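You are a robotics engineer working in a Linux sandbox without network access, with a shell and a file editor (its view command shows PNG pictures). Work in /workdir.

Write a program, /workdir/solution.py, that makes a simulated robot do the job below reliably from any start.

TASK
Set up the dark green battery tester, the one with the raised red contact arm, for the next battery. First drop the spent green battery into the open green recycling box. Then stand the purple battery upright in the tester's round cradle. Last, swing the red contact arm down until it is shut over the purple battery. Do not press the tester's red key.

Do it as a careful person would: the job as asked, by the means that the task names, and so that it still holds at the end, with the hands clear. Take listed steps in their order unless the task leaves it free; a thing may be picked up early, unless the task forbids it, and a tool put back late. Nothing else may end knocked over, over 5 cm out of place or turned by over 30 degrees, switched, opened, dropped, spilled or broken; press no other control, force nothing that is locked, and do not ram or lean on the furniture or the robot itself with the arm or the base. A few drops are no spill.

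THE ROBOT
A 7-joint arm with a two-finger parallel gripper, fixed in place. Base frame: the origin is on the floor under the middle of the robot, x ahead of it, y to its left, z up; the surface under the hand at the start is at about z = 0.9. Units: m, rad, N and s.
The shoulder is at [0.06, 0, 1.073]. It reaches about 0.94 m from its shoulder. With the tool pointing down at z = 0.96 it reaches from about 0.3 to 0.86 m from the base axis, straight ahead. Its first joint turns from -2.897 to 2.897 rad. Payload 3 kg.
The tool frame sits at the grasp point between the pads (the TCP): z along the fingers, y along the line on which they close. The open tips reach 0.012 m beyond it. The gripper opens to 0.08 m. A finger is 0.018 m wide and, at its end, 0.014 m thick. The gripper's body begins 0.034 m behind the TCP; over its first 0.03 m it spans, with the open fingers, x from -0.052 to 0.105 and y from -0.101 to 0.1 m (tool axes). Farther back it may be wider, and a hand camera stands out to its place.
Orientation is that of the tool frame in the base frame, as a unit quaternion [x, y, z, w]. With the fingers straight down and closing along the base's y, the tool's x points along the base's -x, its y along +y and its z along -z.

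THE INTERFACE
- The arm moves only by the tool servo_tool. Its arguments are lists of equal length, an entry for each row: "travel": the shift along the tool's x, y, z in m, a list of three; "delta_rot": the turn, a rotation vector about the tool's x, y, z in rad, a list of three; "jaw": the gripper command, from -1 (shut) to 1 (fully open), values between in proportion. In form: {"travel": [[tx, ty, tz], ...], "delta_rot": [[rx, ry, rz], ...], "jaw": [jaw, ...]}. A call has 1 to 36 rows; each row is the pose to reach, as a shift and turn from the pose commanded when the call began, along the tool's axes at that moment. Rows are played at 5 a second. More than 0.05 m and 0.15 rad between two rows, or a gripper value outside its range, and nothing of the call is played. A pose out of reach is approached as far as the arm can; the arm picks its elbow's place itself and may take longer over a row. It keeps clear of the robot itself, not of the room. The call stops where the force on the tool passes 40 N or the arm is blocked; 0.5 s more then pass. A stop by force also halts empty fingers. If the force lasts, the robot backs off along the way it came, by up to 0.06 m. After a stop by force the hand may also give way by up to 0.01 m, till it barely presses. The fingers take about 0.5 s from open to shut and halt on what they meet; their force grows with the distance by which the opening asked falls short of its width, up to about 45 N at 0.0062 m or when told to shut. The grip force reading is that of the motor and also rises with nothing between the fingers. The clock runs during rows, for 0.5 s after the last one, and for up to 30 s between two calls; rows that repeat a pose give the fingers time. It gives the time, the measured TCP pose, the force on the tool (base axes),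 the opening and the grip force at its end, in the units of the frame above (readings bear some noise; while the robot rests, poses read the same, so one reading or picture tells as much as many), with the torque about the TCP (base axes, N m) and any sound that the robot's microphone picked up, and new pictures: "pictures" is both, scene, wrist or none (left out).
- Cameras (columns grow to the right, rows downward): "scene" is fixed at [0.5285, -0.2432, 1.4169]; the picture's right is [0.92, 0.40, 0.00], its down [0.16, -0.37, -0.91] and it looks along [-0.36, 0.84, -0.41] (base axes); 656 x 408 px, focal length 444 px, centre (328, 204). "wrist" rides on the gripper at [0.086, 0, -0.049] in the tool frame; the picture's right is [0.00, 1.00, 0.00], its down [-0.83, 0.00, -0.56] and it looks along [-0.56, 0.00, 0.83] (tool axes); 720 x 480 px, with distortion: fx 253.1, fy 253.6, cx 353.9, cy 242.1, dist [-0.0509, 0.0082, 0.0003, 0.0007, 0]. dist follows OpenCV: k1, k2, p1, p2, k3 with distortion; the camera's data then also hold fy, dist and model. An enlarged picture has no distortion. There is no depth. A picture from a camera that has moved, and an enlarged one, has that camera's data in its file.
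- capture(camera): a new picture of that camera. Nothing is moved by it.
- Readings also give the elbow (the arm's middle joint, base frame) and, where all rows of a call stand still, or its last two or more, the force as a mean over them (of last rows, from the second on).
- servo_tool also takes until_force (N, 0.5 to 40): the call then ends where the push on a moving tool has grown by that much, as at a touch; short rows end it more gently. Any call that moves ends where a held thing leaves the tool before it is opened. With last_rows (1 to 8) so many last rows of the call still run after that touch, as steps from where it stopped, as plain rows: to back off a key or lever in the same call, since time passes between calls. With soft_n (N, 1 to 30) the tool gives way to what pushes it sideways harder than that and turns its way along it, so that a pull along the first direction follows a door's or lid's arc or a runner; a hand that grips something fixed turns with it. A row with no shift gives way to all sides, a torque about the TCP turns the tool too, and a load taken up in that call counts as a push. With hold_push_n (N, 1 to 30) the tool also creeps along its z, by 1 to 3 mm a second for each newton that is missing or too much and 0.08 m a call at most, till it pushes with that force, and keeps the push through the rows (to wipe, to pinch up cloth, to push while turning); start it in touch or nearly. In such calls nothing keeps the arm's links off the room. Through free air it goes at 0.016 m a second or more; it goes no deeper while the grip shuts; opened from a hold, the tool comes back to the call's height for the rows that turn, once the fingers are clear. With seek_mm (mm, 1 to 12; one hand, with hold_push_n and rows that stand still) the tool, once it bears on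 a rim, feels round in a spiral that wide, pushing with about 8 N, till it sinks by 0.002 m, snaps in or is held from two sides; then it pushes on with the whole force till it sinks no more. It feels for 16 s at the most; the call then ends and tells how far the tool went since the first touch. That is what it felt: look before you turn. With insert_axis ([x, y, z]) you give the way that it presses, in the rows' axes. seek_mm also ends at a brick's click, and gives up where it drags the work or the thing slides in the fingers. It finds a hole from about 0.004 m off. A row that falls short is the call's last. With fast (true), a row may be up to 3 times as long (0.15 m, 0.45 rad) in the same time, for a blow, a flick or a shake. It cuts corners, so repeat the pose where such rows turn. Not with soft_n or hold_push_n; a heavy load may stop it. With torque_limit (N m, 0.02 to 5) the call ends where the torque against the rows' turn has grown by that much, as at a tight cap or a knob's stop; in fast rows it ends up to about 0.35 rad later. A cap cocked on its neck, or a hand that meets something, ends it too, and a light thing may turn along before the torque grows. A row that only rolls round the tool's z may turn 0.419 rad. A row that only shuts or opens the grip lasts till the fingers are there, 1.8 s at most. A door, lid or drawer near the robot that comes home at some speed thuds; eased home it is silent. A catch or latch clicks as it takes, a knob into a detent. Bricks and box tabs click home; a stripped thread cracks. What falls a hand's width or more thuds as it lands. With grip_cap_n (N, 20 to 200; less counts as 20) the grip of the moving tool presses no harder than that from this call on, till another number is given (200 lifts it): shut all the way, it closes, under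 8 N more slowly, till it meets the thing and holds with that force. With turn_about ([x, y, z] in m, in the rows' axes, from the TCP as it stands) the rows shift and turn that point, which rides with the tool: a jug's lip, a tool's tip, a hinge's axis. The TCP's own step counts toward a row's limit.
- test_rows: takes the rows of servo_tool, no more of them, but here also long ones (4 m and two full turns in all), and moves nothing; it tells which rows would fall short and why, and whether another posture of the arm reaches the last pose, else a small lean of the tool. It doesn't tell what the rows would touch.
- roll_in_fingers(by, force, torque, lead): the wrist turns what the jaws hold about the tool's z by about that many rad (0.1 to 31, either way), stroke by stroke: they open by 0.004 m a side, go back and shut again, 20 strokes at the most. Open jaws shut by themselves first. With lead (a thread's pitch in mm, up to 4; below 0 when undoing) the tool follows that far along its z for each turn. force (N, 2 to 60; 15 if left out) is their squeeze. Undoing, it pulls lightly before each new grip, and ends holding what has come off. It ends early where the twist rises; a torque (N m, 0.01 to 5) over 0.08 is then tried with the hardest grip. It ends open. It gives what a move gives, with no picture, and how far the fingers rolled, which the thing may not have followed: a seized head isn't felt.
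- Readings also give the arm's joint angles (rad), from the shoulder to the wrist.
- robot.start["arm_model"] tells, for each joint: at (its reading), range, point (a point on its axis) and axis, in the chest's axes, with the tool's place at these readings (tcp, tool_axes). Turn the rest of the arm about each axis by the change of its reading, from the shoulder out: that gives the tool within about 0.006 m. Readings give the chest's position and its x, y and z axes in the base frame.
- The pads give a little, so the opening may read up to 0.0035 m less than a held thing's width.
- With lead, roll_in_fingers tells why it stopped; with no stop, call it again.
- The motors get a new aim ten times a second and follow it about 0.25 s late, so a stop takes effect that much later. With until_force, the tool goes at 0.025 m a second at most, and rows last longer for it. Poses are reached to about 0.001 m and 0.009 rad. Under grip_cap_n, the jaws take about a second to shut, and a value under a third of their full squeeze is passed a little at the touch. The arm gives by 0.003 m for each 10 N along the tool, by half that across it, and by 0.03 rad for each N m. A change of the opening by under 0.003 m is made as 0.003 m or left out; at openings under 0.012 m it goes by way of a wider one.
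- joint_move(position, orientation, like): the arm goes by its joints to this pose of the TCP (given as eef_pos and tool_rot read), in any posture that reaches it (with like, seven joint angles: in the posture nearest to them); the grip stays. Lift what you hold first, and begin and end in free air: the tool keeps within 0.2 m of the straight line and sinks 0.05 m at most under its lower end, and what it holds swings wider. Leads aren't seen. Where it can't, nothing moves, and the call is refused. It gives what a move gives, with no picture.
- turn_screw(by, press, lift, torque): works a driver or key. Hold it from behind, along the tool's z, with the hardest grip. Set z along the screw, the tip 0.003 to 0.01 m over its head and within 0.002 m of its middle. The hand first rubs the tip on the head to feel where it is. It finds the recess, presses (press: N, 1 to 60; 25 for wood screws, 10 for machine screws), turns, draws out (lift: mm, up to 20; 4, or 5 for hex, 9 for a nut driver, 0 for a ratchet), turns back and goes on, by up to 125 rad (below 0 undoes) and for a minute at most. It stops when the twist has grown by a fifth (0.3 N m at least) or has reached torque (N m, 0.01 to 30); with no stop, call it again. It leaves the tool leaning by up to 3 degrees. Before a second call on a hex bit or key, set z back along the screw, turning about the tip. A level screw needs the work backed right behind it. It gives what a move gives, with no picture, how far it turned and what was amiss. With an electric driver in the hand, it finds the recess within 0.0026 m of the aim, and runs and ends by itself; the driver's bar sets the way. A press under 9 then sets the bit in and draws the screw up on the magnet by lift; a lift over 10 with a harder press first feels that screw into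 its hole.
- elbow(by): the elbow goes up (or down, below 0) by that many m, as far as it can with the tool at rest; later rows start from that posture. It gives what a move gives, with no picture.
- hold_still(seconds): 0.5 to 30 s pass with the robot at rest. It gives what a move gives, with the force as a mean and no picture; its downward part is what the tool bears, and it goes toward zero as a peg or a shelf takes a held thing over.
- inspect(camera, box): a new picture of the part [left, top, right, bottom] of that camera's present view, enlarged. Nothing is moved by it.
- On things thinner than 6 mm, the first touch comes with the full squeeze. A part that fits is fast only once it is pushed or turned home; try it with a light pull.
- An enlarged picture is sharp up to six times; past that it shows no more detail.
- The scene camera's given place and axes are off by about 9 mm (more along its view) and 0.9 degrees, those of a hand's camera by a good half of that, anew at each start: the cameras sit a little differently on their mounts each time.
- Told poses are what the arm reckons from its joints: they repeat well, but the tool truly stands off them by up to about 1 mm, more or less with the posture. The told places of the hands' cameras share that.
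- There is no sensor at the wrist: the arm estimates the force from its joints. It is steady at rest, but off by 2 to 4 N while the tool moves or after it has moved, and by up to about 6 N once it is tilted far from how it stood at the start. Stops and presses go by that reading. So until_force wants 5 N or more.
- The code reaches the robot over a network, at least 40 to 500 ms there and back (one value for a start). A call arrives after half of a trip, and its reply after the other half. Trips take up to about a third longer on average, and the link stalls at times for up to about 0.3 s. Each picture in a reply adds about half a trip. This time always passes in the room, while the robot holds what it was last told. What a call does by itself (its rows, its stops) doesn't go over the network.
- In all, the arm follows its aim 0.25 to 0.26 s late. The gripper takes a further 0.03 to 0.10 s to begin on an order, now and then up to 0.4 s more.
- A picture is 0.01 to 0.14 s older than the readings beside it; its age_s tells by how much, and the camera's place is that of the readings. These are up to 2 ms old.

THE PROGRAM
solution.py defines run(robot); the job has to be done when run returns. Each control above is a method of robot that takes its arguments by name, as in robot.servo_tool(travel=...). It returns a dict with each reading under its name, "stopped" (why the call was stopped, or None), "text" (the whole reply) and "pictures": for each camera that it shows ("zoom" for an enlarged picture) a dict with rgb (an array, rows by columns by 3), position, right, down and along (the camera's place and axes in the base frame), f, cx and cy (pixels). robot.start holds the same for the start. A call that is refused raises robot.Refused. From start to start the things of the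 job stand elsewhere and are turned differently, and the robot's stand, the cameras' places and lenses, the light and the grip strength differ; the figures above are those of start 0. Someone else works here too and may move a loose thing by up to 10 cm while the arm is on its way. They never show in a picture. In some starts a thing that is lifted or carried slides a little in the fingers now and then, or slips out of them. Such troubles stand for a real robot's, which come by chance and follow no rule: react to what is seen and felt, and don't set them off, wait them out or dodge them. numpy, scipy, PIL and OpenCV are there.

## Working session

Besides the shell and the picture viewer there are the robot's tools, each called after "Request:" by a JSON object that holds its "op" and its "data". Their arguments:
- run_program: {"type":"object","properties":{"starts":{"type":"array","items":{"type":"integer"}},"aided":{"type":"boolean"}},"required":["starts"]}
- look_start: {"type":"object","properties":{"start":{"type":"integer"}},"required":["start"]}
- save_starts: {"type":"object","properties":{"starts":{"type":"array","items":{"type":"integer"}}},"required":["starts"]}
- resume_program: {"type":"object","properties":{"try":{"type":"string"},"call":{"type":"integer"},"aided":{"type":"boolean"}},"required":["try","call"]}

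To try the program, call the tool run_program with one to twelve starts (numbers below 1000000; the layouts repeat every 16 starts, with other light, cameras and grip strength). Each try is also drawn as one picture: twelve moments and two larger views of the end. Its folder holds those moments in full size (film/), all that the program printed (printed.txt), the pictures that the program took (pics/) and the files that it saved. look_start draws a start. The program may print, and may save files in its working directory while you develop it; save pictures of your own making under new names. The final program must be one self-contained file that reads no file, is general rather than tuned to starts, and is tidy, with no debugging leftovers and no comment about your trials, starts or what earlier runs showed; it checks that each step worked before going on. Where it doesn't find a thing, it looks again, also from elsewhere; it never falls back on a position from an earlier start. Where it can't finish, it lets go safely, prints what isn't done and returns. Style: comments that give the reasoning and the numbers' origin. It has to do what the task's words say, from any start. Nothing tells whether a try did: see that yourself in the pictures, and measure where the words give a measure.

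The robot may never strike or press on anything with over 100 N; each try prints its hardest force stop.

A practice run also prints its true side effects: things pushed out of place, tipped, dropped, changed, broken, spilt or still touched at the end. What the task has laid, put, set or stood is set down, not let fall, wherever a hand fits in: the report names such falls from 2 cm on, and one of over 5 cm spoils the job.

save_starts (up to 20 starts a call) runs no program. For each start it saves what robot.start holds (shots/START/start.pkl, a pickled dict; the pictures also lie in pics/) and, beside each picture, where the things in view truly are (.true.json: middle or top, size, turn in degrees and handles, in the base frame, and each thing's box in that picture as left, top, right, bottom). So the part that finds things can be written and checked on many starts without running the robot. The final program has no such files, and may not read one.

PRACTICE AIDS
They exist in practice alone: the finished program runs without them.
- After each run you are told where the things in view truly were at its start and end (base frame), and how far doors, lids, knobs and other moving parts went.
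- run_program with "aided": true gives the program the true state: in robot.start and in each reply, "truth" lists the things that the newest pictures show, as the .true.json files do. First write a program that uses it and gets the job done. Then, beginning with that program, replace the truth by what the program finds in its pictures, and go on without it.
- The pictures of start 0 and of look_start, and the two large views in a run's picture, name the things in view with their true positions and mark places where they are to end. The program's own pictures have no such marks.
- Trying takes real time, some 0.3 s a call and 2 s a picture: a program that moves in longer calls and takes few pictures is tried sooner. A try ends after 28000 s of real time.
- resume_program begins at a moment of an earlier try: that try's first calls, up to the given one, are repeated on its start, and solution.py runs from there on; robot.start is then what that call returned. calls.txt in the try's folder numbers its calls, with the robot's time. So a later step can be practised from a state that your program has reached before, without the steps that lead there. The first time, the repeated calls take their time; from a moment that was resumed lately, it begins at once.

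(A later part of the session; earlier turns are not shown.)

```bash
cd /workdir && cat src/30_things.py src/40_hand.py
```

```text
# ---------------------------------------------------------------- finding the other things

# Both batteries are D cells. Their labels' bands, measured in close pictures, are given as
# colour, from and to, along the axis from the cell's middle towards its plus pole.
RADIUS, LENGTH = 0.0165, 0.060
LABEL_RADIUS = 0.0168
LABEL_TOP, LABEL_FOOT = 0.0252, -0.0280
LABELS = {"purple": [("purple", -0.011, LABEL_TOP), ("yellow", LABEL_FOOT, -0.011)],
          "green": [("label green", -0.003, LABEL_TOP), ("label green", LABEL_FOOT, -0.020)]}
# Half sizes of the recycling box and of the paddle at the arm's end, measured likewise.
BOX_HALF = np.array([0.065, 0.055, 0.065])
RIM = COUNTER + 2 * BOX_HALF[2]
PADDLE_HALF = np.array([0.010, 0.012, 0.005])
PADDLE_RADIUS = 0.080                          # from the hinge to the paddle's middle
HEADINGS = np.radians(np.arange(-180, 180, 15))


def outline_score(view, colour, points, inwards, margins, counts):
    """The share of an outline that has the colour just inside it and not just outside."""
    hits = 0.0
    for margin in margins:
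        inside = np.nan_to_num(view.shows(colour, points + margin * inwards), nan=0.3)
        outside = np.nan_to_num(view.shows(colour, points - margin * inwards), nan=0.0)
        hits = hits + inside * (1 - outside) / len(margins)
    return np.sum(hits * counts, -1) / np.sum(counts, -1)


def block_score(view, colour, middles, axes, half, margins):
    """outline_score for the silhouettes of blocks (axes: one matrix of columns for each)."""
    eyes = np.einsum("nij,ni->nj", axes, view.place - middles)
    points, inwards, counts = [], [], []
    for along in range(3):
        a, b = (along + 1) % 3, (along + 2) % 3
        for sign_a, sign_b, part in grid([-1, 1], [-1, 1], np.linspace(-0.8, 0.8, 7)):
            corner = np.roll([0.0, sign_a, sign_b], along)
            points.append(np.roll([part, sign_a, sign_b], along) * half)
            inwards.append(-unit(corner))
            # An edge is on the silhouette where just one of its two faces is seen.
            counts.append((sign_a * eyes[:, a] > half[a]) != (sign_b * eyes[:, b] > half[b]))
    points, inwards = (np.einsum("nij,mj->nmi", axes, np.array(x)) for x in (points, inwards))
    return outline_score(view, colour, middles[:, None] + points, inwards, margins, np.array(counts).T + 1e-9)


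def box_score(view, poses):
    """How well the box's silhouette fits at each pose; the wide margins draw a rough guess in."""
    middles = np.column_stack([poses[:, :2], np.full(len(poses), COUNTER + BOX_HALF[2])])
    axes = np.array([spin(heading) for heading in poses[:, 2]])
    return block_score(view, "box green", middles, axes, BOX_HALF, (0.004, 0.009, 0.018))


def spot_box(view):
    """The recycling box's pose (u, v, heading) and its score."""
    best = (None, 0.0)
    for blob in view.picture.blobs("box green", 400)[:3]:
        # Seen from above, the patch's middle lies somewhat over the box's own.
        middle = view.on_level(blob.mean(0), COUNTER + 1.3 * BOX_HALF[2])[0, :2]
        if not np.linalg.norm(middle - view.place[:2]) < 1.5:
            continue
        shifts = np.arange(-0.075, 0.076, 0.015)
        poses = grid(middle[0] + shifts, middle[1] + shifts, np.radians(np.arange(0, 180, 15)))
        for k in np.argsort(-box_score(view, poses))[:3]:
            found = climb(lambda p: box_score(view, p), poses[k], [0.005, 0.005, 0.09], 3)
            best = max(best, found, key=lambda f: f[1])
    return best


def in_box(points, box, margin=0.0):
    """Which points lie over the box's floor, at least a margin from its walls."""
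    return np.all(np.abs((points[..., :2] - box[:2]) @ spin(box[2])[:2, :2]) < BOX_HALF[:2] - margin, -1)


def box_spots(box, spacing):
    """Rows and columns of points across the box, at the height of a battery in it."""
    along, across = (np.arange(0.008 - half, half - 0.008, spacing) for half in BOX_HALF[:2])
    return placed(grid(along, across, [COUNTER + 0.04]), box)[0].reshape(len(along), len(across), 3)


def through_opening(eye, box, points):
    """Which points in the box an eye sees through its opening."""
    return in_box(points + (eye - points) * (RIM - points[..., 2:]) / (eye[2] - points[..., 2:]), box, 0.008)


def box_contents(view, box):
    """The area (m2) of the largest patch seen inside the box that is not of the box's own green."""
    spots = box_spots(box, 0.002)
    pixels = view.project(spots)
    grey, redness = (view.picture.read(name, pixels) for name in ("grey", "redness"))
    # The pale fingers fill the picture from 80 rows under its centre on.
    seen = through_opening(view.place, box, spots) & np.isfinite(grey) & (pixels[..., 1] < view.centre[1] + 80)
    if not seen.any():
        return 0.0
    # The cap shows grey unless it mirrors a wall; the label has about half the walls' redness.
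    patches, _ = ndimage.label(seen & ((grey > 0.5) | (redness < 0.7 * np.median(redness[seen]))))
    return np.bincount(patches.ravel())[1:].max(initial=0) * 0.002 ** 2


def arm_angle(view):
    """The contact arm's angle, from where its paddle shows, and the score of that fit."""
    angles = np.radians(np.arange(-5, 112, 0.5))
    middles = np.array([arm_point(angle, PADDLE_RADIUS) for angle in angles])
    axes = Rotation.from_rotvec(np.outer(angles, [0, 1, 0])).as_matrix()
    scores = block_score(view, "red", middles, axes, PADDLE_HALF, (0.001, 0.002, 0.004))
    return angles[np.argmax(scores)], scores.max()


class Battery:
    """A battery's middle and its axis, which points to the plus pole."""

    def __init__(self, middle, axis=UP):
        self.middle, self.axis = np.array(middle, float), unit(np.array(axis, float))

    @property
    def heading(self):
        return np.arctan2(self.axis[1], self.axis[0])

    def near(self, other, distance):
        return np.linalg.norm(self.middle - other.middle) < distance and abs(self.axis @ other.axis) > 0.98


SEATED = Battery([0, 0, DECK + LENGTH / 2])


def side_heights(eye, rays, middles, axes):
    """How far along each battery's axis (rows) each ray (columns) meets its side; NaN for a miss."""
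    offsets = eye - middles
    heights = np.sum(offsets * axes, 1, keepdims=True)
    radial, slopes = offsets - heights * axes, axes @ rays.T
    a, b, c = 1 - slopes ** 2, radial @ rays.T, np.sum(radial ** 2, 1, keepdims=True) - LABEL_RADIUS ** 2
    with np.errstate(invalid="ignore", divide="ignore"):
        reach = (-b - np.sqrt(b * b - a * c)) / a
        return np.where(reach > 0, heights + reach * slopes, np.nan)


def label_judge(view, kind, middle, radius=0.042, spacing=0.002, hidden=0.0):
    """A function that tells how well batteries near a point would match the picture there, 0 to 1.

    It is the overlap of the label's bands with their colours. So much of the foot is hidden.
    """
    sight = unit(middle - view.place)
    across = unit(np.cross(sight, view.axes[:, 1]))
    spots = grid(*[np.arange(-radius, radius, spacing)] * 2)
    points = middle + spots[np.linalg.norm(spots, axis=1) < radius] @ [across, np.cross(sight, across)]
    rays = unit(points - view.place)
    shown = {colour: np.nan_to_num(view.shows(colour, points)) for colour, _, _ in LABELS[kind]}
    # Print, glare or a finger may cover the label, so only the bare counter counts in full against it.
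    weights = 0.3 + 0.7 * np.nan_to_num(view.shows("wood", points))
    # All of the label's main colour round here has to be accounted for.
    main = LABELS[kind][0][0]

    def judge(middles, axes):
        heights = side_heights(view.place, rays, middles, axes)
        hits, faults = 0.0, shown[main].sum()
        for colour, low, high in LABELS[kind]:
            band = (heights > max(low, hidden - LENGTH / 2)) & (heights < high)
            hits = hits + band @ shown[colour]
            faults = faults + band @ ((1 - shown[colour]) * weights - shown[colour] * (colour == main))
        return hits / (hits + faults + 1)

    return judge


def seated_score(view, kind):
    """How well a battery shows in the cradle.

    It counts for nothing unless it fits clearly worse higher up, as if standing on the cradle's rim.
    """
    middles = SEATED.middle + np.outer([0, 0.007, CRADLE_DEPTH], UP)
    scores = label_judge(view, kind, SEATED.middle, hidden=CRADLE_DEPTH)(middles, np.tile(UP, (3, 1)))
    return float(scores[0]) if scores[0] > scores[1:].max() + 0.03 else 0.0


def resting(poses, level, pole):
    """Middles and axes of batteries on a level.

    They stand at (u, v) with the plus pole up (pole 1) or down (-1), or lie at (u, v, heading) (0).
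    """
    ones = np.ones(len(poses))
    if pole:
        return np.column_stack([poses[:, :2], ones * (level + LENGTH / 2)]), np.outer(ones, pole * UP)
    return (np.column_stack([poses[:, :2], ones * (level + RADIUS)]),
            np.column_stack([np.cos(poses[:, 2]), np.sin(poses[:, 2]), 0 * ones]))


def can_rest(point, level):
    """Whether a battery can rest on a level with its middle over this point."""
    # On the deck it is either in the cradle or, by its radius and the wall's, well off it.
    off_cradle = np.hypot(*point[:2])
    if level == CRADLE_TOP:
        return off_cradle < 0.03
    over_deck = -0.06 < point[0] < 0.06 and -0.12 < point[1] < 0.04
    return over_deck == (level == DECK) and not 0.008 < off_cradle < 0.03


def spot_battery(view, kind, in_sight):
    """The best fitting battery of a colour, standing or lying on counter, deck or cradle, and its score.

    in_sight(eye, point) rules out patches on other things, which would have to be behind or in them.
    """
    best = (None, 0.0)
    for blob in view.picture.blobs(LABELS[kind][0][0], 25):
        # Cut off by the picture's edge, a standing battery passes for a lying one.
        if blob.min() < 1 or blob[:, 0].max() > view.picture.rgb.shape[1] - 2:
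            continue
        for level, pole in grid([COUNTER, DECK, CRADLE_TOP], [1, 0, -1]):
            lying = int(pole == 0)
            # The seed is the middle of what shows of the label; a patch of it is 1 to 6 cm across.
            seed = view.on_level(blob.mean(0), level + (0.024 if lying else 0.038))[0]
            size = np.sqrt(len(blob)) * np.linalg.norm(seed - view.place) / view.focal[0]
            if not (0.010 < size < 0.06 and in_sight(view.place, seed)):
                continue
            shifts = np.arange(-0.025, 0.026, 0.005)
            poses = grid(seed[0] + shifts, seed[1] + shifts, *[HEADINGS] * lying)
            middles, axes = resting(poses, level, pole)
            k = np.argmax(label_judge(view, kind, seed, 0.055, 0.004)(middles, axes))
            judge = label_judge(view, kind, middles[k])
            pose, fit = climb(lambda p: judge(*resting(p, level, pole)), poses[k], [0.002, 0.002] + [0.12] * lying, 3)
            battery = Battery(*(x[0] for x in resting(pose[None], level, pole)))
            if fit > best[1] and can_rest(pose, level) and in_sight(view.place, battery.middle):
                best = battery, fit
    return best


def fit_freely(views, kind, guess):
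    """The battery near a point that fits several views best, however it leans, and its score."""
    # The search begins where all the views show the label's colour.
    span, around = np.arange(-0.07, 0.071, 0.007), grid(*[[-0.007, 0, 0.007]] * 3)
    points = grid(guess[0] + span, guess[1] + span, np.arange(COUNTER + RADIUS, CRADLE_TOP + LENGTH, 0.007))
    shares = [view.share(LABELS[kind][0][0], points[:, None] + around, 0.0) for view in views]
    seed = points[np.argmax(np.prod(np.add(shares, 0.1), 0))]
    judges = [label_judge(view, kind, seed, 0.055, 0.003) for view in views]

    def posed(poses):
        heading, pitch = poses[:, 3:].T
        return poses[:, :3], np.c_[np.cos(heading) * np.cos(pitch), np.sin(heading) * np.cos(pitch), np.sin(pitch)]

    def score(poses):
        return np.mean([judge(*posed(poses)) for judge in judges], 0)

    poses = grid(*(seed[:, None] + np.linspace(-0.018, 0.018, 5)), HEADINGS[::2], np.radians(np.arange(-75, 76, 30)))
    pose, fit = climb(score, poses[np.argmax(score(poses))], [0.004, 0.004, 0.004, 0.2, 0.2])
    return Battery(*(x[0] for x in posed(pose[None]))), fit


def band_outline(eye, battery, inner, end):
    """The outline of a label's band: two straight sides and the arc at its end.

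    Returns points, tangents and inward directions.
    """
    axis = battery.axis
    offset = eye - battery.middle
    offset = offset - (offset @ axis) * axis
    front, side = unit(offset), unit(np.cross(axis, offset))
    graze = np.arccos(min(LABEL_RADIUS / (np.linalg.norm(offset) + 1e-9), 1.0))
    heights = np.arange(inner, 0.93 * end, 0.002 * np.sign(end))
    ones, across = np.ones(len(heights)), np.linspace(-0.75, 0.75, 14)
    turn = np.concatenate([-ones, ones, across])[:, None] * graze
    height = np.concatenate([heights, heights, end + 0 * across])[:, None]
    outward = np.cos(turn) * front + np.sin(turn) * side
    return (battery.middle + height * axis + LABEL_RADIUS * outward,
            np.where(height == end, np.cross(axis, outward), axis),
            np.where(height == end, -np.sign(end) * axis, -outward))


def refine_purple(view, battery, shift, slide, tilt):
    """Fit the purple battery's label to the picture's edges; returns it with its score.

    shift (across its axis), slide (along it) and tilt say how far it may be from the guess.
    """
    first = unit(np.cross(battery.axis, view.place - battery.middle))
    axes = np.column_stack([first, np.cross(battery.axis, first), battery.axis])

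    def posed(x):
        return Battery(battery.middle + axes @ x[:3], axes @ [x[3], x[4], 1.0])

    def outlines(x):
        return [band_outline(view.place, posed(x), *band) for band in ((-0.007, LABEL_TOP), (-0.018, LABEL_FOOT))]

    def residuals(x):
        return np.concatenate([misses(view, outline[0][found], pixels, normals)
                               for outline, (found, pixels, normals) in zip(outlines(x), edges)])

    fit = np.zeros(5)
    for reach in (0.005, 0.003, 0.0015):
        edges = [find_edges(view, channel, *outline, reach)
                 for channel, outline in zip(("purple edge", "yellow edge"), outlines(fit))]
        fit = solve(residuals, np.zeros(5), [shift, shift, slide, tilt, tilt])
    result = posed(fit)
    return result, float(label_judge(view, "purple", result.middle)(result.middle[None], result.axis[None])[0])


# ---------------------------------------------------------------- moving the hand

# From the robot's data sheet.
FULLY_OPEN = 0.08
SHOULDER = np.array([0.06, 0.0, 1.073])       # base frame
LENS = np.array([0.086, 0.0, -0.049])         # the hand camera, tool frame
LENS_AXIS = np.array([-0.56, 0.0, 0.83])
MIDDLE_ROLL = -0.785                          # the middle of the last joint's range
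MOST_ROWS = 36
# A row may shift by 0.05 m and turn by 0.15 rad; these leave room for the reading's noise.
STEP, TURN = 0.035, 0.11
# The mast on the robot's stand (x and y in the base frame), triangulated from pictures of it.
MAST = np.array([-0.163, 0.178])
# Joint angles that lead from behind the mast to before it, worked out on the arm model:
# sideways off it, upright, turned past its head, and folded down.
ROUND_THE_MAST = [[0.45, -0.7, 1.4, 1.3, 0.75, 1.9, 2.0], [2.0, -0.5, 0.7, 0.9, 0.0, 1.5, 1.6],
                  [0.9, -0.45, 0.0, 0.8, 0.0, 1.5, 0.9], [0.8, -0.7, 0.0, 2.1, 0.0, 1.65, 0.8]]


def tool_axes(poses):
    """The tool's axes (as columns) at poses (u, v, z, heading, lean).

    The fingers point down and lean towards the heading; the camera trails behind them.
    """
    heading, lean = poses[..., 3], poses[..., 4, None]
    forward = np.stack([np.cos(heading), np.sin(heading), 0 * heading], -1)
    left, along = np.cross(UP, forward), forward * np.sin(lean) - UP * np.cos(lean)
    return np.stack([np.cross(left, along), left, along], -1)


def backed(pose, distance):
    """The pose drawn back along the fingers."""
    return np.r_[pose[:3] - distance * tool_axes(pose)[:, 2], pose[3:]]


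def raised(pose, rise):
    return pose + np.r_[0, 0, rise, 0, 0]


def path(poses, step, turn):
    """Poses at most step (m) and turn (rad) apart, from the first one (left out) through the others."""
    rows = []
    for a, b in zip(poses, poses[1:]):
        count = max(np.linalg.norm(b[:3] - a[:3]) / step, np.linalg.norm(b[3:] - a[3:]) / turn, 1)
        rows.extend(np.linspace(a, b, int(np.ceil(count - 1e-6)) + 1)[1:])
    return np.array(rows)


class Hand:
    """The tool and its camera, in the bench frame (the base frame until the tester is found)."""

    def __init__(self, robot):
        self.robot, self.state = robot, robot.start
        self.frame, self.mount = np.zeros(3), np.zeros(6)
        self.aim, self.opening = self.reading(), FULLY_OPEN

    def reading(self):
        return np.array(self.state["eef_pos"]), Rotation.from_quat(self.state["tool_rot"])

    def to_bench(self, point):
        return spin(-self.frame[2]) @ (point - np.r_[self.frame[:2], 0])

    @property
    def shoulder(self):
        return self.to_bench(SHOULDER)

    def unwound(self, pose, roll=MIDDLE_ROLL):
        """The same pose, its heading taken by whole turns nearest to a reading of the last joint.

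        That joint reads the direction from the shoulder to the hand less the heading. Straight
        moves between such headings never run across its stop.
        """
        away = pose[:3] - self.shoulder
        middle = np.arctan2(away[1], away[0]) - roll
        return np.r_[pose[:3], middle + wrapped(pose[3] - middle), pose[4]]

    @property
    def pose(self):
        place, turn = self.reading()
        axes = spin(-self.frame[2]) @ turn.as_matrix()
        heading, lean = np.arctan2(-axes[0, 1], axes[1, 1]), np.arctan2(-axes[2, 0], -axes[2, 2])
        return self.unwound(np.r_[self.to_bench(place), heading, lean], self.state["joint angles"][6])

    def grips(self, width, widest=None):
        """Whether something of this width, or range of widths, is squeezed; it reads up to 3.5 mm less."""
        return width - 0.005 < self.state["width"] < (widest or width) + 0.003 and self.state["grip_force"] > 8

    def rows(self, poses):
        """The poses as servo_tool wants them: relative to the pose last commanded."""
        place, turn = self.aim
        places = poses[:, :3] @ spin(self.frame[2]).T + np.r_[self.frame[:2], 0]
        turns = Rotation.from_matrix(spin(self.frame[2]) @ tool_axes(poses))
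        vectors = (turn.inv() * turns).as_rotvec()
        # Past half a turn a rotation vector flips over; the rows must go on smoothly instead.
        for k in range(1, len(vectors)):
            if np.linalg.norm(vectors[k] - vectors[k - 1]) > np.pi:
                vectors[k] -= 2 * np.pi * unit(vectors[k])
        return dict(travel=turn.inv().apply(places - place).tolist(), delta_rot=vectors.tolist(),
                    jaw=[2 * self.opening / FULLY_OPEN - 1] * len(poses))

    def reaches(self, *poses):
        """Whether the arm can go straight through the poses; nothing moves."""
        try:
            return "would fall short" not in self.robot.test_rows(
                **self.rows(path([self.pose, *poses], 0.15, 0.5)))["text"]
        except self.robot.Refused:
            return False

    def play(self, rows, **options):
        """One servo_tool call; returns whether it ran to its end."""
        self.state = self.robot.servo_tool(**rows, **options)
        place, turn = self.aim
        place, turn = place + turn.apply(rows["travel"][-1]), turn * Rotation.from_rotvec(rows["delta_rot"][-1])
        at, turned = self.reading()
        arrived = not self.state["stopped"] and np.linalg.norm(at - place) < 0.01
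        # A stop moves the commanded pose to about where the tool is. Otherwise it is known, and
        # only pulled a little towards the reading so that no error can build up.
        pull = 0.3 if arrived else 1.0
        self.aim = (place + pull * (at - place),
                    turn * Rotation.from_rotvec(pull * (turn.inv() * turned).as_rotvec()))
        return arrived

    def move(self, *poses, step=STEP, **options):
        """Go straight through the poses; returns whether the tool arrived."""
        rows = path([self.pose, *poses], step, TURN)
        return all(self.play(self.rows(rows[k:k + MOST_ROWS]), **options) for k in range(0, len(rows), MOST_ROWS))

    def set_jaws(self, opening, **options):
        self.opening = opening
        self.play(dict(travel=[[0, 0, 0]], delta_rot=[[0, 0, 0]], jaw=[2 * opening / FULLY_OPEN - 1]), **options)

    def feel_for_hole(self):
        """Press the load lightly down and lead it round, by up to 4 mm, until it sinks."""
        pose = self.pose
        self.play(self.rows(pose[None]), hold_push_n=8, seek_mm=4, insert_axis=(-UP @ tool_axes(pose)).tolist())

    @property
    def swivelled(self):
        """Whether the third joint has swung the elbow to the side, where it is apt to meet things."""
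        return abs(self.state["joint angles"][2]) > 0.8

    def raise_elbow(self):
        """As high as it will go; the tool stays where it is."""
        self.state = self.robot.elbow(by=0.3)

    @property
    def hooked(self):
        """Whether the forearm is caught on the mast, which fits into the hollow behind the wrist."""
        forearm = np.linspace(self.state["elbow"], self.state["eef_pos"])
        return np.linalg.norm(forearm[:, :2] - MAST, axis=1).min() < 0.06

    def take_posture(self, angles):
        """Go to these joint angles; returns whether nothing stopped the arm."""
        model = self.robot.start["arm_model"]
        place, turn = np.array(model["tcp"]), Rotation.from_matrix(np.transpose(model["tool_axes"]))
        for point, axis, change in reversed([*zip(model["point"], model["axis"], np.subtract(angles, model["at"]))]):
            swing = Rotation.from_rotvec(change * np.array(axis))
            place, turn = point + swing.apply(place - point), swing * turn
        self.state = self.robot.joint_move(position=(place + self.state["chest position"]).tolist(),
                                           orientation=turn.as_quat().tolist(), like=angles)
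        self.aim = self.reading()
        return not self.state["stopped"]

    def square_shoulder(self):
        """Let the first joint take over the third's turn. With the upper arm upright the two share
        an axis, so the tool hardly moves; straight moves can't get across this posture."""
        first, second, third, *others = self.state["joint angles"]
        if abs(second) < 0.25:
            self.state = self.robot.joint_move(position=self.state["eef_pos"], orientation=self.state["tool_rot"],
                                               like=[first + third, 0, 0, *others])
            self.aim = self.reading()

    def picture(self, camera="wrist"):
        return Picture(self.robot.capture(camera=camera)["pictures"][camera])

    def look(self):
        return View(self.picture(), self.frame, self.mount)
```

```bash
cd /workdir && cat src/50_room.py
```

```text
# ---------------------------------------------------------------- keeping clear of the room

# What stands round the tester, measured on the workbench and rounded outwards, as keep-out blocks:
# u from and to, v from and to, z from and to, and a radius grown round the block.
FIXTURES = np.array([
    [-0.340, 0.300, -2.000, 2.000, 0.000, 0.900, 0.000],    # counter
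    [0.245, 0.500, -2.000, 2.000, 0.000, 2.000, 0.000],     # wall
    [-0.078, 0.078, -0.135, 0.055, 0.000, 0.904, 0.000],    # tester: foot plate
    [-0.058, 0.058, -0.118, 0.038, 0.000, 0.935, 0.000],    # ... case
    [-0.040, -0.016, -0.098, -0.062, 0.000, 0.946, 0.006],  # ... red key, with a berth
    [-0.019, 0.019, -0.019, 0.019, 0.000, 0.950, 0.005],    # ... cradle
    [0.035, 0.053, -0.012, 0.012, 0.000, 1.010, 0.000],     # ... post
    [0.043, 0.062, -0.007, 0.007, 1.000, 1.060, 0.000],     # ... raised arm
    [0.055, 0.072, -0.012, 0.012, 1.060, 1.097, 0.000],     # ... and its paddle
    [-0.100, -0.100, -0.420, -0.260, 0.930, 0.979, 0.030],  # light bulbs
    [-0.130, -0.070, -0.470, -0.210, 0.000, 0.908, 0.000],  # their rack
    [-0.040, 0.120, -0.440, -0.240, 0.000, 0.906, 0.000],   # yellow tester: foot plate
    [-0.020, 0.100, -0.420, -0.260, 0.000, 0.951, 0.000],   # ... case
    [-0.015, 0.075, -0.410, -0.285, 0.000, 0.976, 0.000],   # ... socket and key
    [-0.266, -0.054, -0.606, -0.514, 0.000, 1.012, 0.000],  # tins
    [-0.270, -0.210, 0.030, 0.350, 0.000, 0.926, 0.000],    # soap bars
    [-0.100, 0.087, 0.175, 0.305, 0.000, 0.908, 0.000],     # soap press: foot plate
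    [-0.085, 0.005, 0.185, 0.295, 0.000, 0.945, 0.000],     # ... anvil
    [-0.062, 0.080, 0.212, 0.268, 0.000, 1.140, 0.000],     # ... column and head
    *[[u, u, 0.24, 0.24, z, z, 0.020] for u, z in np.linspace([-0.005, 1.122], [-0.145, 1.305], 10)],  # ... lever
    [0.174, 0.250, -0.190, 0.750, 1.355, 1.380, 0.000],     # rail
    [0.160, 0.250, 0.160, 0.750, 1.230, 1.390, 0.000],      # dusters
    [0.035, 0.250, -2.000, 2.000, 1.470, 2.000, 0.000],     # shelf
    [0.075, 0.250, -0.065, -0.025, 1.398, 1.500, 0.000],    # its bracket
    [-0.200, 0.250, 0.400, 2.000, 0.000, 1.200, 0.000],     # machine on the left
    [-0.200, 0.250, -2.000, -0.680, 0.000, 1.400, 0.000],   # cabinet on the right
])

# The hand as balls (x, y, z, radius in the tool frame). The spans are the data sheet's; the
# corners of body and camera are bevelled, and the wrist is that of the arm model.
HAND = np.vstack([
    grid([-0.028, -0.009, 0.009, 0.028], np.linspace(-0.101, 0.101, 11), [-0.034], [0]),          # body: face
    grid([-0.052, 0.035], np.linspace(-0.101, 0.101, 11), [-0.045, -0.07, -0.10], [0]),           # ... sides
    grid([-0.008], [-0.101, 0.101], [-0.064, -0.10], [0]),                                        # ... ends
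    grid([0.055, 0.075], [-0.025, 0, 0.025], [-0.036], [0]),                                      # camera: lens
    grid([0.105], [-0.025, 0, 0.025], [-0.054, -0.085], [0]),                                     # ... back
    grid([0], [0], [-0.13, -0.18, -0.23], [0.052]),                                               # wrist
    grid([0.035], [-0.035], [-0.135], [0.04]),                                                    # ... its handle
    grid([-0.018, 0.018], [-0.018, 0.018], [-0.27], [0.022]),                                     # ... its top
])
# The distance that is kept from everything where there is a choice: some three times the map's error.
BERTH = 0.03
# Heights to travel at: over the counter, the tester, the box, the raised arm and the press lever.
LEVELS = (0.97, 1.02, 1.07, 1.10, 1.13, 1.20, 1.35, 1.37)
# Detours lead over the free counter, past either side of the raised arm, and round or over the press lever.
DETOURS = [(-0.13, 0.0), (0.04, -0.055), (0.04, 0.055), (-0.31, 0.34), (-0.085, 0.12)]
# A cost that no clear way reaches.
BLOCKED = 10000
# By the arm model the forearm ends this far behind the TCP, and this far off the tool's axis.
WRIST, WRIST_OFFSET = 0.207, 0.088
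# Its outline in pictures, as balls of 58 mm radius: how far back from its end, and how far to its left.
FOREARM = [(0.0, -0.012), (0.0, 0.065), (0.08, 0.06), (0.16, 0.04), (0.24, 0.0)]


def block_distance(points, middles, halves):
    """Signed distances from points to blocks that lie along the axes; one block to a column."""
    gaps = np.abs(points[..., None, :] - middles) - halves
    return np.linalg.norm(np.maximum(gaps, 0), axis=-1) + np.minimum(gaps.max(-1), 0)


def finger_balls(opening):
    """The fingers thicken from 14 mm at the tips to about 26 mm at the body."""
    one = np.array([[0, opening / 2 + 0.007, 0.003, 0.009], [0, opening / 2 + 0.009, -0.010, 0.011],
                    [0, opening / 2 + 0.013, -0.024, 0.014]])
    return np.vstack([one, one * [1, -1, 1, 1]])


def battery_balls(battery):
    """Three balls that cover a battery to within 5 mm of its rims."""
    return np.array([[*(battery.middle + k * battery.axis), RADIUS + 0.001] for k in (-0.015, 0, 0.015)])


class Room:
    """The fixtures, and the loose things where they were last seen."""

    def __init__(self, hand):
        self.hand, self.box, self.batteries = hand, None, {}

    def balls(self, poses, opening, load):
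        """Middles (one row for each pose) and radii of the balls for hand, load and forearm."""
        axes = tool_axes(poses)
        balls = np.vstack([HAND, finger_balls(opening)] + ([battery_balls(load)] if load else []))
        points = poses[:, None, :3] + np.einsum("nij,mj->nmi", axes, balls[:, :3])
        # The forearm ends on the side of the elbow (0.33 m over the shoulder), and bulges to its left.
        along, elbow = axes[:, :, 2], self.hand.shoulder + 0.33 * UP
        wrist = poses[:, :3] - WRIST * along
        left = unit(np.cross(along, elbow - wrist))
        end = wrist + WRIST_OFFSET * np.cross(left, along)
        forearm = [end + back * unit(elbow - end) + aside * left for back, aside in FOREARM]
        return np.concatenate([points, np.stack(forearm, 1)], 1), np.r_[balls[:, 3], [0.058] * len(forearm)]

    def distance(self, points, batteries=()):
        """From each point to the nearest fixture, the box or one of the batteries; below 0 inside."""
        blocks = np.vstack([FIXTURES] + [battery_balls(battery)[:, [0, 0, 1, 1, 2, 2, 3]] for battery in batteries])
        lows, highs = blocks[:, 0:6:2], blocks[:, 1:6:2]
        # Blocks far from all the points are left out, for speed.
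        cloud = points.reshape(-1, 3)
        near = np.all((lows < cloud.max(0) + 0.12) & (highs > cloud.min(0) - 0.12), 1)
        gaps = block_distance(points, (lows + highs)[near] / 2, (highs - lows)[near] / 2) - blocks[near, 6]
        gaps = gaps.min(-1, initial=1.0)
        if self.box is not None:
            local = (points - np.r_[self.box[:2], COUNTER + BOX_HALF[2]]) @ spin(self.box[2])
            gaps = np.minimum(gaps, block_distance(local, np.zeros(3), BOX_HALF)[..., 0])
        return gaps

    def in_sight(self, eye, point):
        """Whether a point lies over the counter between tins and machine, with nothing before it."""
        # The blocks are rounded outwards, hence the slack.
        return (-0.34 < point[0] < 0.245 and -0.48 < point[1] < 0.4
                and self.distance(np.linspace(point, eye, 60)).min() > -0.008)

    def clearance(self, poses, opening, load=None, ignored=None):
        """The least distance (m) between the room and the hand with its load, for each pose."""
        points, radii = self.balls(np.atleast_2d(poses), opening, load)
        batteries = [battery for kind, battery in self.batteries.items() if kind != ignored]
        return (self.distance(points, batteries) - radii).min(1)

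    def strain(self, poses):
        """How awkward each pose is for the arm, as a distance (m) that it would rather be away.

        By the arm model the elbow is folded to its stop with the wrist 0.30 m from the shoulder's
        axis, and the wrist is straight, and flips over, at a lean of 0.55 rad away from it.
        """
        along = tool_axes(poses)[:, :, 2]
        away = (poses[:, :3] - WRIST * along - self.hand.shoulder) * [1, 1, 0]
        forward = np.sum(along * unit(away), 1)
        # The last joint stops 2.86 rad from its middle. The arm makes up for that by swinging its
        # elbow out, for which there is no room once the hand is past the cradle.
        roll = np.abs(wrapped(np.arctan2(away[:, 1], away[:, 0]) - poses[:, 3] - MIDDLE_ROLL))
        return (np.maximum(0.35 - np.linalg.norm(away, axis=1), 0) + np.maximum(forward - np.sin(0.45), 0)
                + 0.5 * np.maximum(roll - 2.8, 0) * (poses[:, 0] > 0))

    def rate(self, way, opening, load, ends):
        """The cost of a way, in steps of 2 cm, and its least clearance away from its ends."""
        poses = path(way, 0.02, 0.15)
        gaps = self.clearance(poses, opening, load)
        # Nearness to things weighs most. High up the arm may meet the mast of its own stand.
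        cost = np.sum(1 + 15 * np.maximum(1 - gaps / BERTH, 0) ** 2 + 100 * self.strain(poses)
                      + 40 * np.maximum(poses[:, 2] - 1.27, 0))
        if load:
            # A load may slip, so it is kept low, and off the key.
            cost += np.sum(10 * (poses[:, 2] - COUNTER) + 15 * (np.linalg.norm(poses[:, :2] - KEY, axis=1) < 0.05))
        # The ends are as they are: from them the clearance need only grow by 3 mm a step.
        steps = 0.003 * np.arange(len(poses))
        excused = gaps > np.minimum(ends[0] + steps, ends[1] + steps[::-1]) - 0.004
        return cost + BLOCKED * np.sum(~excused & (gaps < 0.005)), gaps[~excused].min(initial=1.0)

    def routes(self, start, goal, opening, load):
        """Clear ways from start to goal, best first."""
        ends = self.clearance([start, goal], opening, load)
        if ends[1] < 0:
            return []
        ways = [[start, goal]]
        for height in LEVELS * int(np.linalg.norm(goal - start) > 0.03):
            up, over = raised(start, max(0, height - start[2])), raised(goal, max(0, height - goal[2]))
            ways.append([start, up, over, goal])
            ways += [[start, up, np.r_[u, v, height, turned[3:]], over, goal]
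                     for u, v in DETOURS for turned in (start, goal)]
        rated = sorted(((*self.rate(way, opening, load, ends), way) for way in ways), key=lambda r: r[0])
        # Where even the best is tight, bend the first few by trial and error.
        random = np.random.default_rng(0)
        for cost, gap, way in rated[:3]:
            if rated[0][1] > BERTH / 2 or (rated[0][0] < BLOCKED and cost > 1.3 * rated[0][0]):
                break
            way = np.vstack([start, path(way, 0.1, 1.0)])
            for _ in range(250 * (len(way) > 2)):
                bent, first = way.copy(), random.integers(1, len(way) - 1)
                bent[first:-1][:random.integers(1, 4)] += random.normal(0, [0.015, 0.015, 0.012, 0.15, 0.06])
                rating = self.rate(bent, opening, load, ends)
                if rating[0] < cost:
                    (cost, gap), way = rating, bent
            rated = sorted([*rated, (cost, gap, way)], key=lambda r: r[0])
        return [way[1:] for cost, _, way in rated if cost < BLOCKED]
```

```bash
cd /workdir && sed -n 1,340p src/60_job.py
```

```text
# ---------------------------------------------------------------- the job

# At this lean the gripper's body stays a centimetre clear of the raised arm at the cradle.
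LEAN = 0.4
# A standing battery is taken this far under its top; so far it can slide and still be held.
GRASP_DEPTH = 0.020
# This far over a lying battery's axis, the fingertips stay 7 mm off what it lies on.
LYING_GRASP = 0.003
# 10 mm of play on either side of a battery, and 12 mm on either side of the paddle.
GRASP_OPENING, PADDLE_OPENING = 0.054, 0.048
# From this far back the fingertips are clear of a battery, and the camera sees it whole.
STANDOFF = 0.055
# The least force (N) that counts as a touch: the arm's estimate is off by up to 4 N in motion.
TOUCH = 7
# The arm lies on the battery at up to 3 degrees, and is measured to about as much.
SHUT = np.radians(6)
# A label in full view scores 0.6 to 0.95, a chance patch of its colour up to 0.4.
FAIR_FIT = 0.45
# More strain than this (see Room.strain) is not worth a try.
MOST_STRAIN = 0.14

# Poses (u, v, z, heading, lean). HOME overlooks the work from the free side of the counter,
# FACING shows cradle and arm, and the survey sees the tester from several sides and heights.
HOME = np.array([-0.15, -0.08, 1.22, 0.0, 0.0])
FACING = np.array([-0.07, -0.03, 1.08, 0.0, 0.35])
SURVEY = [HOME, np.array([-0.05, -0.09, 1.13, 0.7, 0.0]), np.array([-0.05, 0.0, 1.13, -0.7, 0.0]), FACING,
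          backed(np.array([0.0, 0.0, DECK + LENGTH - GRASP_DEPTH, 0.0, LEAN]), STANDOFF)]
# Together these show the counter before, beside and behind the tester.
LOOKOUTS = np.array([[-0.18, 0.00, 1.12, -0.9, 0.2], [-0.20, -0.33, 1.12, 1.2, 0.2], [-0.20, -0.15, 1.17, 0.0, 0.0],
                     [-0.18, 0.02, 1.15, 0.7, 0.2], [0.08, -0.24, 1.10, 1.3, 0.0], [0.06, 0.06, 1.12, -0.7, 0.0]])
# The free counter before the tester, where a battery can be set down; the best places come first.
FREE_U, FREE_V = [-0.17, -0.145, -0.20], [-0.08, -0.12, -0.04, -0.18]
# The free strip behind the tester, in which the box can be slid: the u and the range of v of its middle.
STRIP_U, STRIP_V = 0.157, (-0.17, 0.07)
# Raised by this much from a hold on the box's wall, the fingertips are 2 cm over its rim.
OVER_RIM = 0.036


class Stuck(Exception):
    """A step can't be finished; the message says why."""


def upright_lean(held):
    """The lean of the hand at which the held battery (in the tool frame) stands plus pole up."""
    return np.arctan2(-held.axis[0], -held.axis[2])


def crosswise(held):
    """Whether the battery is held by its ends or rims rather than along the pads."""
    return held.axis[1] != 0


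def standing_up_grasp(battery, lean=0.45, skew=0.0):
    """Taken near its plus pole with the hand leaning over that pole, a lying battery stands up when
    the hand leans back by a quarter turn less that lean; the gripper's body then clears the counter."""
    return np.r_[battery.middle + 0.016 * battery.axis + LYING_GRASP * UP, battery.heading + np.pi + skew, lean]


def grasps(kind, battery):
    """Groups of grasp poses, the best first, with their penalties (in m of clearance) and opening."""
    leans = [0, 0.25, -0.25, 0.5, -0.5, 0.75, -0.75, -1.0]
    if abs(battery.axis[2]) > 0.5:
        # The purple one, if upside down, has to be laid flat first; that takes a grasp from the side.
        best = -1.0 if kind == "purple" and battery.axis[2] < 0 else LEAN
        options = grid(HEADINGS, [LEAN, 0.33, *leans], [GRASP_DEPTH, 0.013])
        # If it leans, the pads should close across that lean.
        up = battery.axis * np.sign(battery.axis[2])
        askew = np.abs(up[1] * np.cos(options[:, 0]) - up[0] * np.sin(options[:, 0]))
        yield ([np.r_[battery.middle + (LENGTH / 2 - depth) * up, heading, lean] for heading, lean, depth in options],
               np.abs(options - [0, best, GRASP_DEPTH]) @ [0.002, 0.05, 0.7] + 0.1 * askew, GRASP_OPENING)
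        return
    # The closing pads turn a battery that lies a little askew, which helps in tight places.
    skews, middle = [0, 0.3, -0.3], battery.middle + LYING_GRASP * UP
    options = grid([0, np.pi], skews, leans, [0, 0.016, -0.016])
    poses = [np.r_[middle + shift * battery.axis, battery.heading + turn + skew, lean]
             for turn, skew, lean, shift in options]
    penalties = np.abs(options) @ [0.0003, 0.01, 0.008, 0.2]
    if kind == "purple":
        options = grid([0.45, 0.55, 0.7, 0.35, 0.28], skews)
        poses += [standing_up_grasp(battery, lean, skew) for lean, skew in options]
        penalties = np.r_[penalties + 0.03, np.abs(options - [0.45, 0]) @ [0.03, 0.01]]
    yield poses, penalties, GRASP_OPENING
    # One that lies close to something is taken by its ends, by the fingertips alone, or across its rims.
    options = grid(HEADINGS, [*leans, LEAN, -LEAN], [0, 0.005])
    yield ([np.r_[middle + rise * UP, battery.heading + turn, lean] for turn, lean, rise in options],
           0.012 * np.abs(np.sin(2 * options[:, 0])) + np.abs(options) @ [0, 0.008, 1.0], FULLY_OPEN)


class Job:
    def __init__(self, robot):
        self.robot, self.hand = robot, Hand(robot)
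        self.room = Room(self.hand)
        # The battery in the fingers: its colour, and how it lies in the tool frame.
        self.kind, self.held = None, None
        # How many moves were blocked, and how many grasps in a row came to nothing.
        self.bumps, self.missed = 0, 0
        # The box's v before it was slid aside, if it was.
        self.box_stood = None

    # ---- getting about

    def travel(self, goal):
        """Go to a pose by a clear way; returns False if there is none or the load is lost."""
        hand = self.hand
        if hand.swivelled:
            hand.raise_elbow()
        start, width = hand.pose, hand.state["width"]
        ways = self.room.routes(start, hand.unwound(goal), width, self.held)
        way = next((way for way in ways[:12] if hand.reaches(*way)), None)
        if way is None:
            return False
        # A stop takes 0.25 s to work, so the steps are split up where something is near.
        poses = path([start, *way], STEP, TURN)
        gaps = self.room.clearance(poses, width, self.held)
        parts = 1 + (gaps < 0.5 * BERTH) + (gaps < 0.25 * BERTH).astype(int)
        arrived = hand.move(*np.vstack([np.linspace(a, b, n + 1)[1:]
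                                        for a, b, n in zip([start, *poses], poses, parts)]))
        if self.held and not self.holding():
            return False
        self.bumps += not arrived
        if not arrived and self.bumps > 2:
            raise Stuck("something is in the arm's way")
        return arrived

    def best_pose(self, poses, penalties, opening=GRASP_OPENING, approach=lambda pose: pose, load=None, ignored=None):
        """The clearest of the poses that can be reached from their approach poses, or None."""
        hand, room = self.hand, self.room
        poses = np.array([hand.unwound(pose) for pose in poses])
        before = np.array([approach(pose) for pose in poses])
        gaps = np.minimum(room.clearance(before, opening, load, ignored), room.clearance(poses, opening, None, ignored))
        strains = np.maximum(room.strain(before), room.strain(poses))
        # Past half the berth, more clearance is worth nothing.
        costs = penalties + 0.5 * strains - np.minimum(gaps, BERTH / 2)
        order = [k for k in np.argsort(costs) if gaps[k] > 0.001 and strains[k] < MOST_STRAIN]
        return next((poses[k] for k in order[:30] if hand.reaches(before[k], poses[k])), None)

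    def look(self):
        """A new picture from the hand. The box may be moved at any time, so it is looked for in each."""
        view = self.hand.look()
        if view.place[2] > RIM + 0.03:
            box, score = spot_box(view)
            if score > 0.6:
                self.room.box = box
        return view

    # ---- finding the tester

    def glimpse_tester(self):
        """The tester's rough pose from the pictures at hand, else with the hand turned to either side."""
        hand, start = self.hand, self.hand.pose
        pictures = {camera: Picture(data) for camera, data in self.robot.start["pictures"].items()}
        for turn in (0.0, 0.8, 1.6, -0.8):
            if turn:
                hand.move(start + [0, 0, 0, turn, 0], until_force=TOUCH)
                pictures = {camera: hand.picture(camera) for camera in pictures}
            wrist, scene = (spot_tester(View(pictures[camera])) for camera in ("wrist", "scene"))
            # The scene camera is farther off and less well placed, so it has to fit clearly better.
            frame, score = scene if scene[1] > max(wrist[1] + 0.1 * (wrist[1] > 0.7), 0.7) else wrist
            if score > 0.7:
                return frame
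        raise Stuck("the tester is not to be seen")

    def edge_away(self):
        """The hand may begin right beside the press lever: first shift it to where it is freer."""
        start = self.hand.pose
        shifts = 0.06 * unit(grid([0, -1, 1], [0, -1, 1], [0], [0], [0]))
        gaps = [self.room.clearance(start + part * shifts, FULLY_OPEN) for part in (0.25, 0.5, 0.75, 1.0)]
        self.hand.move(start + shifts[np.argmax(np.minimum(gaps, BERTH).sum(0))], step=0.01)

    def find_tester(self):
        hand = self.hand
        if hand.hooked and not all(hand.take_posture(angles) for angles in ROUND_THE_MAST):
            raise Stuck("the arm is caught behind the mast of its stand")
        hand.frame = self.glimpse_tester()
        self.edge_away()
        if not any(self.travel(pose) for pose in [HOME, *LOOKOUTS]):
            raise Stuck("the arm finds no clear way to the tester")
        frame, score = spot_tester(View(hand.picture()))
        if score > 0.8:
            hand.frame = frame
        # The cradle leaves a battery 1.5 mm of play, and the camera's told place is off by 5 mm.
        # Views of the tester's panel from several sides settle both that and the tester's pose.
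        traces, error, best = [], np.inf, 0.3
        for count, pose in enumerate(2 * SURVEY, 1):
            if self.travel(pose):
                if hand.swivelled and pose is SURVEY[1]:
                    hand.square_shoulder()
                view = self.look()
                trace = trace_panel(view.picture, hand.frame, hand.mount)
                if trace:
                    traces.append(trace)
                    hand.frame, hand.mount, error = calibrate(traces, hand.frame)
                purple, score = spot_battery(view, "purple", self.room.in_sight)
                if score > best:
                    self.room.batteries["purple"], best = purple, score
            if count >= len(SURVEY) and len(traces) >= 3 and error < 0.5:
                return
        raise Stuck("the tester could not be measured")

    # ---- moving the box, should a battery have fallen beside it

    def plan_slide(self, v, least_gap=0.002):
        """The hand's poses to slide the box along the strip to v, held by the top of a wall; or None."""
        room, box = self.room, self.room.box
        shift = np.r_[STRIP_U - box[0], v - box[1], 0, 0, 0]
        # The fingertips go 16 mm under the rim; at these leans the camera stays as far over it.
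        options = grid(range(4), [0, 0.03, -0.03], [-1, 1], [0, 0.15, -0.15, 0.3, -0.3])
        poses = np.array([np.r_[spin(box[2] + wall * np.pi / 2) @ [BOX_HALF[int(wall) % 2], along, RIM - 0.004]
                                + [*box[:2], 0], box[2] + (wall + side) * np.pi / 2, lean]
                          for wall, along, side, lean in options])
        room.box = None
        gaps = np.min([room.clearance(raised(poses + part * shift, rise), GRASP_OPENING)
                       for part, rise in grid(np.linspace(0, 1, 9), [0, OVER_RIM])], 0)
        penalties = np.abs(options) @ [0, 0.1, 0, 0.01] - np.minimum(gaps, BERTH)
        free = gaps > least_gap
        pose = self.best_pose(poses[free], penalties[free], approach=lambda pose: pose + shift) if free.any() else None
        room.box = box
        # First into the strip's middle, which takes it off the tester's foot plate and the battery.
        return None if pose is None else [pose, pose + shift * [1, 0, 0, 0, 0], pose + shift]

    def slide_box(self, v):
        """Returns whether the box is seen at its new place."""
        hand, room = self.hand, self.room
        way = self.plan_slide(v)
        hand.set_jaws(GRASP_OPENING)
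        if way is None or not self.travel(raised(way[0], OVER_RIM)):
            return False
        if hand.move(way[0], step=0.01, until_force=TOUCH + 3):
            hand.set_jaws(0.0, grip_cap_n=20)
            hand.move(*way[1:], step=0.01, until_force=2 * TOUCH)
            hand.set_jaws(GRASP_OPENING)
            room.box = room.box + np.r_[hand.pose[:2] - way[0][:2], 0]
        hand.move(raised(hand.pose, OVER_RIM))
        self.travel(HOME)
        self.look()
        return abs(room.box[1] - v) < 0.015

    def make_room(self, kind, battery):
        """Slide the box aside, as far as may be, if that lets the hand get at the battery."""
        room, box = self.room, self.room.box
        for v in sorted(np.linspace(*STRIP_V, 7), key=lambda v: -abs(v - battery.middle[1])):
            room.box = np.r_[STRIP_U, v, box[2]]
            sweeps = any(in_box(battery.middle, between, 0.005) for between in np.linspace(box, room.box, 10))
            helps = not sweeps and self.plan_grasp(kind, battery)[0] is not None
            room.box = box
            # The box is seen to about 6 mm; with that to spare there is also a way back.
            if helps and self.plan_slide(v, least_gap=0.008):
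                if self.box_stood is None:
                    self.box_stood = box[1]
                self.slide_box(v)
                return

    # ---- finding, taking and setting down a battery

    def sight(self, kind, view=None):
        """The battery of that colour as a picture shows it, or None."""
        view = view or self.look()
        battery, score = spot_battery(view, kind, self.room.in_sight)
        # From some sides one on the cradle's rim passes for seated, but it fits far better as it stands.
        if seated_score(view, kind) > max(FAIR_FIT, score - 0.15):
            battery = SEATED
        elif score < FAIR_FIT:
            return None
        self.room.batteries[kind] = battery
        return battery

    def find(self, kind):
        """Look for a battery from here, from farther back, from the lookouts and with the scene camera."""
        battery = self.sight(kind)
        for pose in [backed(raised(self.hand.pose, 0.04), 0.06), *LOOKOUTS, HOME]:
            if battery is None and self.travel(pose):
                battery = self.sight(kind)
        return battery or self.sight(kind, View(self.hand.picture("scene"), self.hand.frame))

    def measure(self, kind, battery):
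        """The battery as three views from round it show it, or None."""
        options = grid(HEADINGS, [0, 0.25, -0.25], [0.17, 0.21, 0.26])
        axes = tool_axes(np.c_[np.zeros((len(options), 3)), options[:, :2]])
        sights = axes @ LENS_AXIS
        eyes = battery.middle - options[:, 2:] * sights
        poses = np.c_[eyes - axes @ LENS, options[:, :2]]
        # The best views are near, unhindered, and 50 degrees or more from each other.
        penalties = 0.1 * (options[:, 2] + [not self.room.in_sight(eye, battery.middle) for eye in eyes])
        views = []
        for _ in range(5):
            pose = self.best_pose(poses, penalties) if len(views) < 3 else None
            if pose is None:
                break
            penalties += 0.12 * np.maximum(sights @ tool_axes(pose) @ LENS_AXIS - np.cos(np.radians(50)), 0)
            if self.travel(pose):
                views.append(self.look())
        battery, score = fit_freely(views, kind, battery.middle) if len(views) > 1 else (None, 0.0)
        if score < FAIR_FIT - 0.1:
            return None
        self.room.batteries[kind] = battery
        return battery

    def holding(self):
        diagonal = np.hypot(LENGTH, 2 * RADIUS)
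        return self.held is not None and self.hand.grips(2 * RADIUS, diagonal if crosswise(self.held) else None)

    def plan_grasp(self, kind, battery):
        """The best grasp pose and its opening, or None for both."""
        for poses, penalties, opening in grasps(kind, battery):
            # After a miss the order is shuffled a little, so that the same try isn't made again.
            penalties += np.random.default_rng(self.missed).uniform(0, 0.008 * self.missed, len(poses))
            pose = self.best_pose(poses, penalties, opening, lambda pose: backed(pose, STANDOFF), ignored=kind)
            if pose is not None:
                return pose, opening
        return None, None

    def grip(self, kind, battery):
        """Shut the fingers on a battery; returns whether they hold it."""
        hand = self.hand
        # Single views mislead where it leans on something or shows its end. So after two misses
        # it is measured from several sides, and that stands in for the close look.
        measured = self.missed >= 2 and self.measure(kind, battery)
        battery = measured or battery
        # It may roll or be moved meanwhile, so go on only when a close look finds it where it was.
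        for _ in range(8):
            grasp, opening = self.plan_grasp(kind, battery)
            if grasp is None:
                if self.missed >= 2:
                    self.make_room(kind, battery)
                return False
            hand.set_jaws(opening)
            if not self.travel(backed(grasp, STANDOFF)):
                return False
            expected, battery = battery, measured or self.sight(kind)
            if battery is None:
                return False
            if battery.near(expected, 0.003):
                break
        else:
            return False
        grasp[:3] += battery.middle - expected.middle
        hand.move(grasp, step=0.01, until_force=TOUCH + 3)
        # A touch within the last 6 mm still leaves the fingertips past the battery's axis.
```

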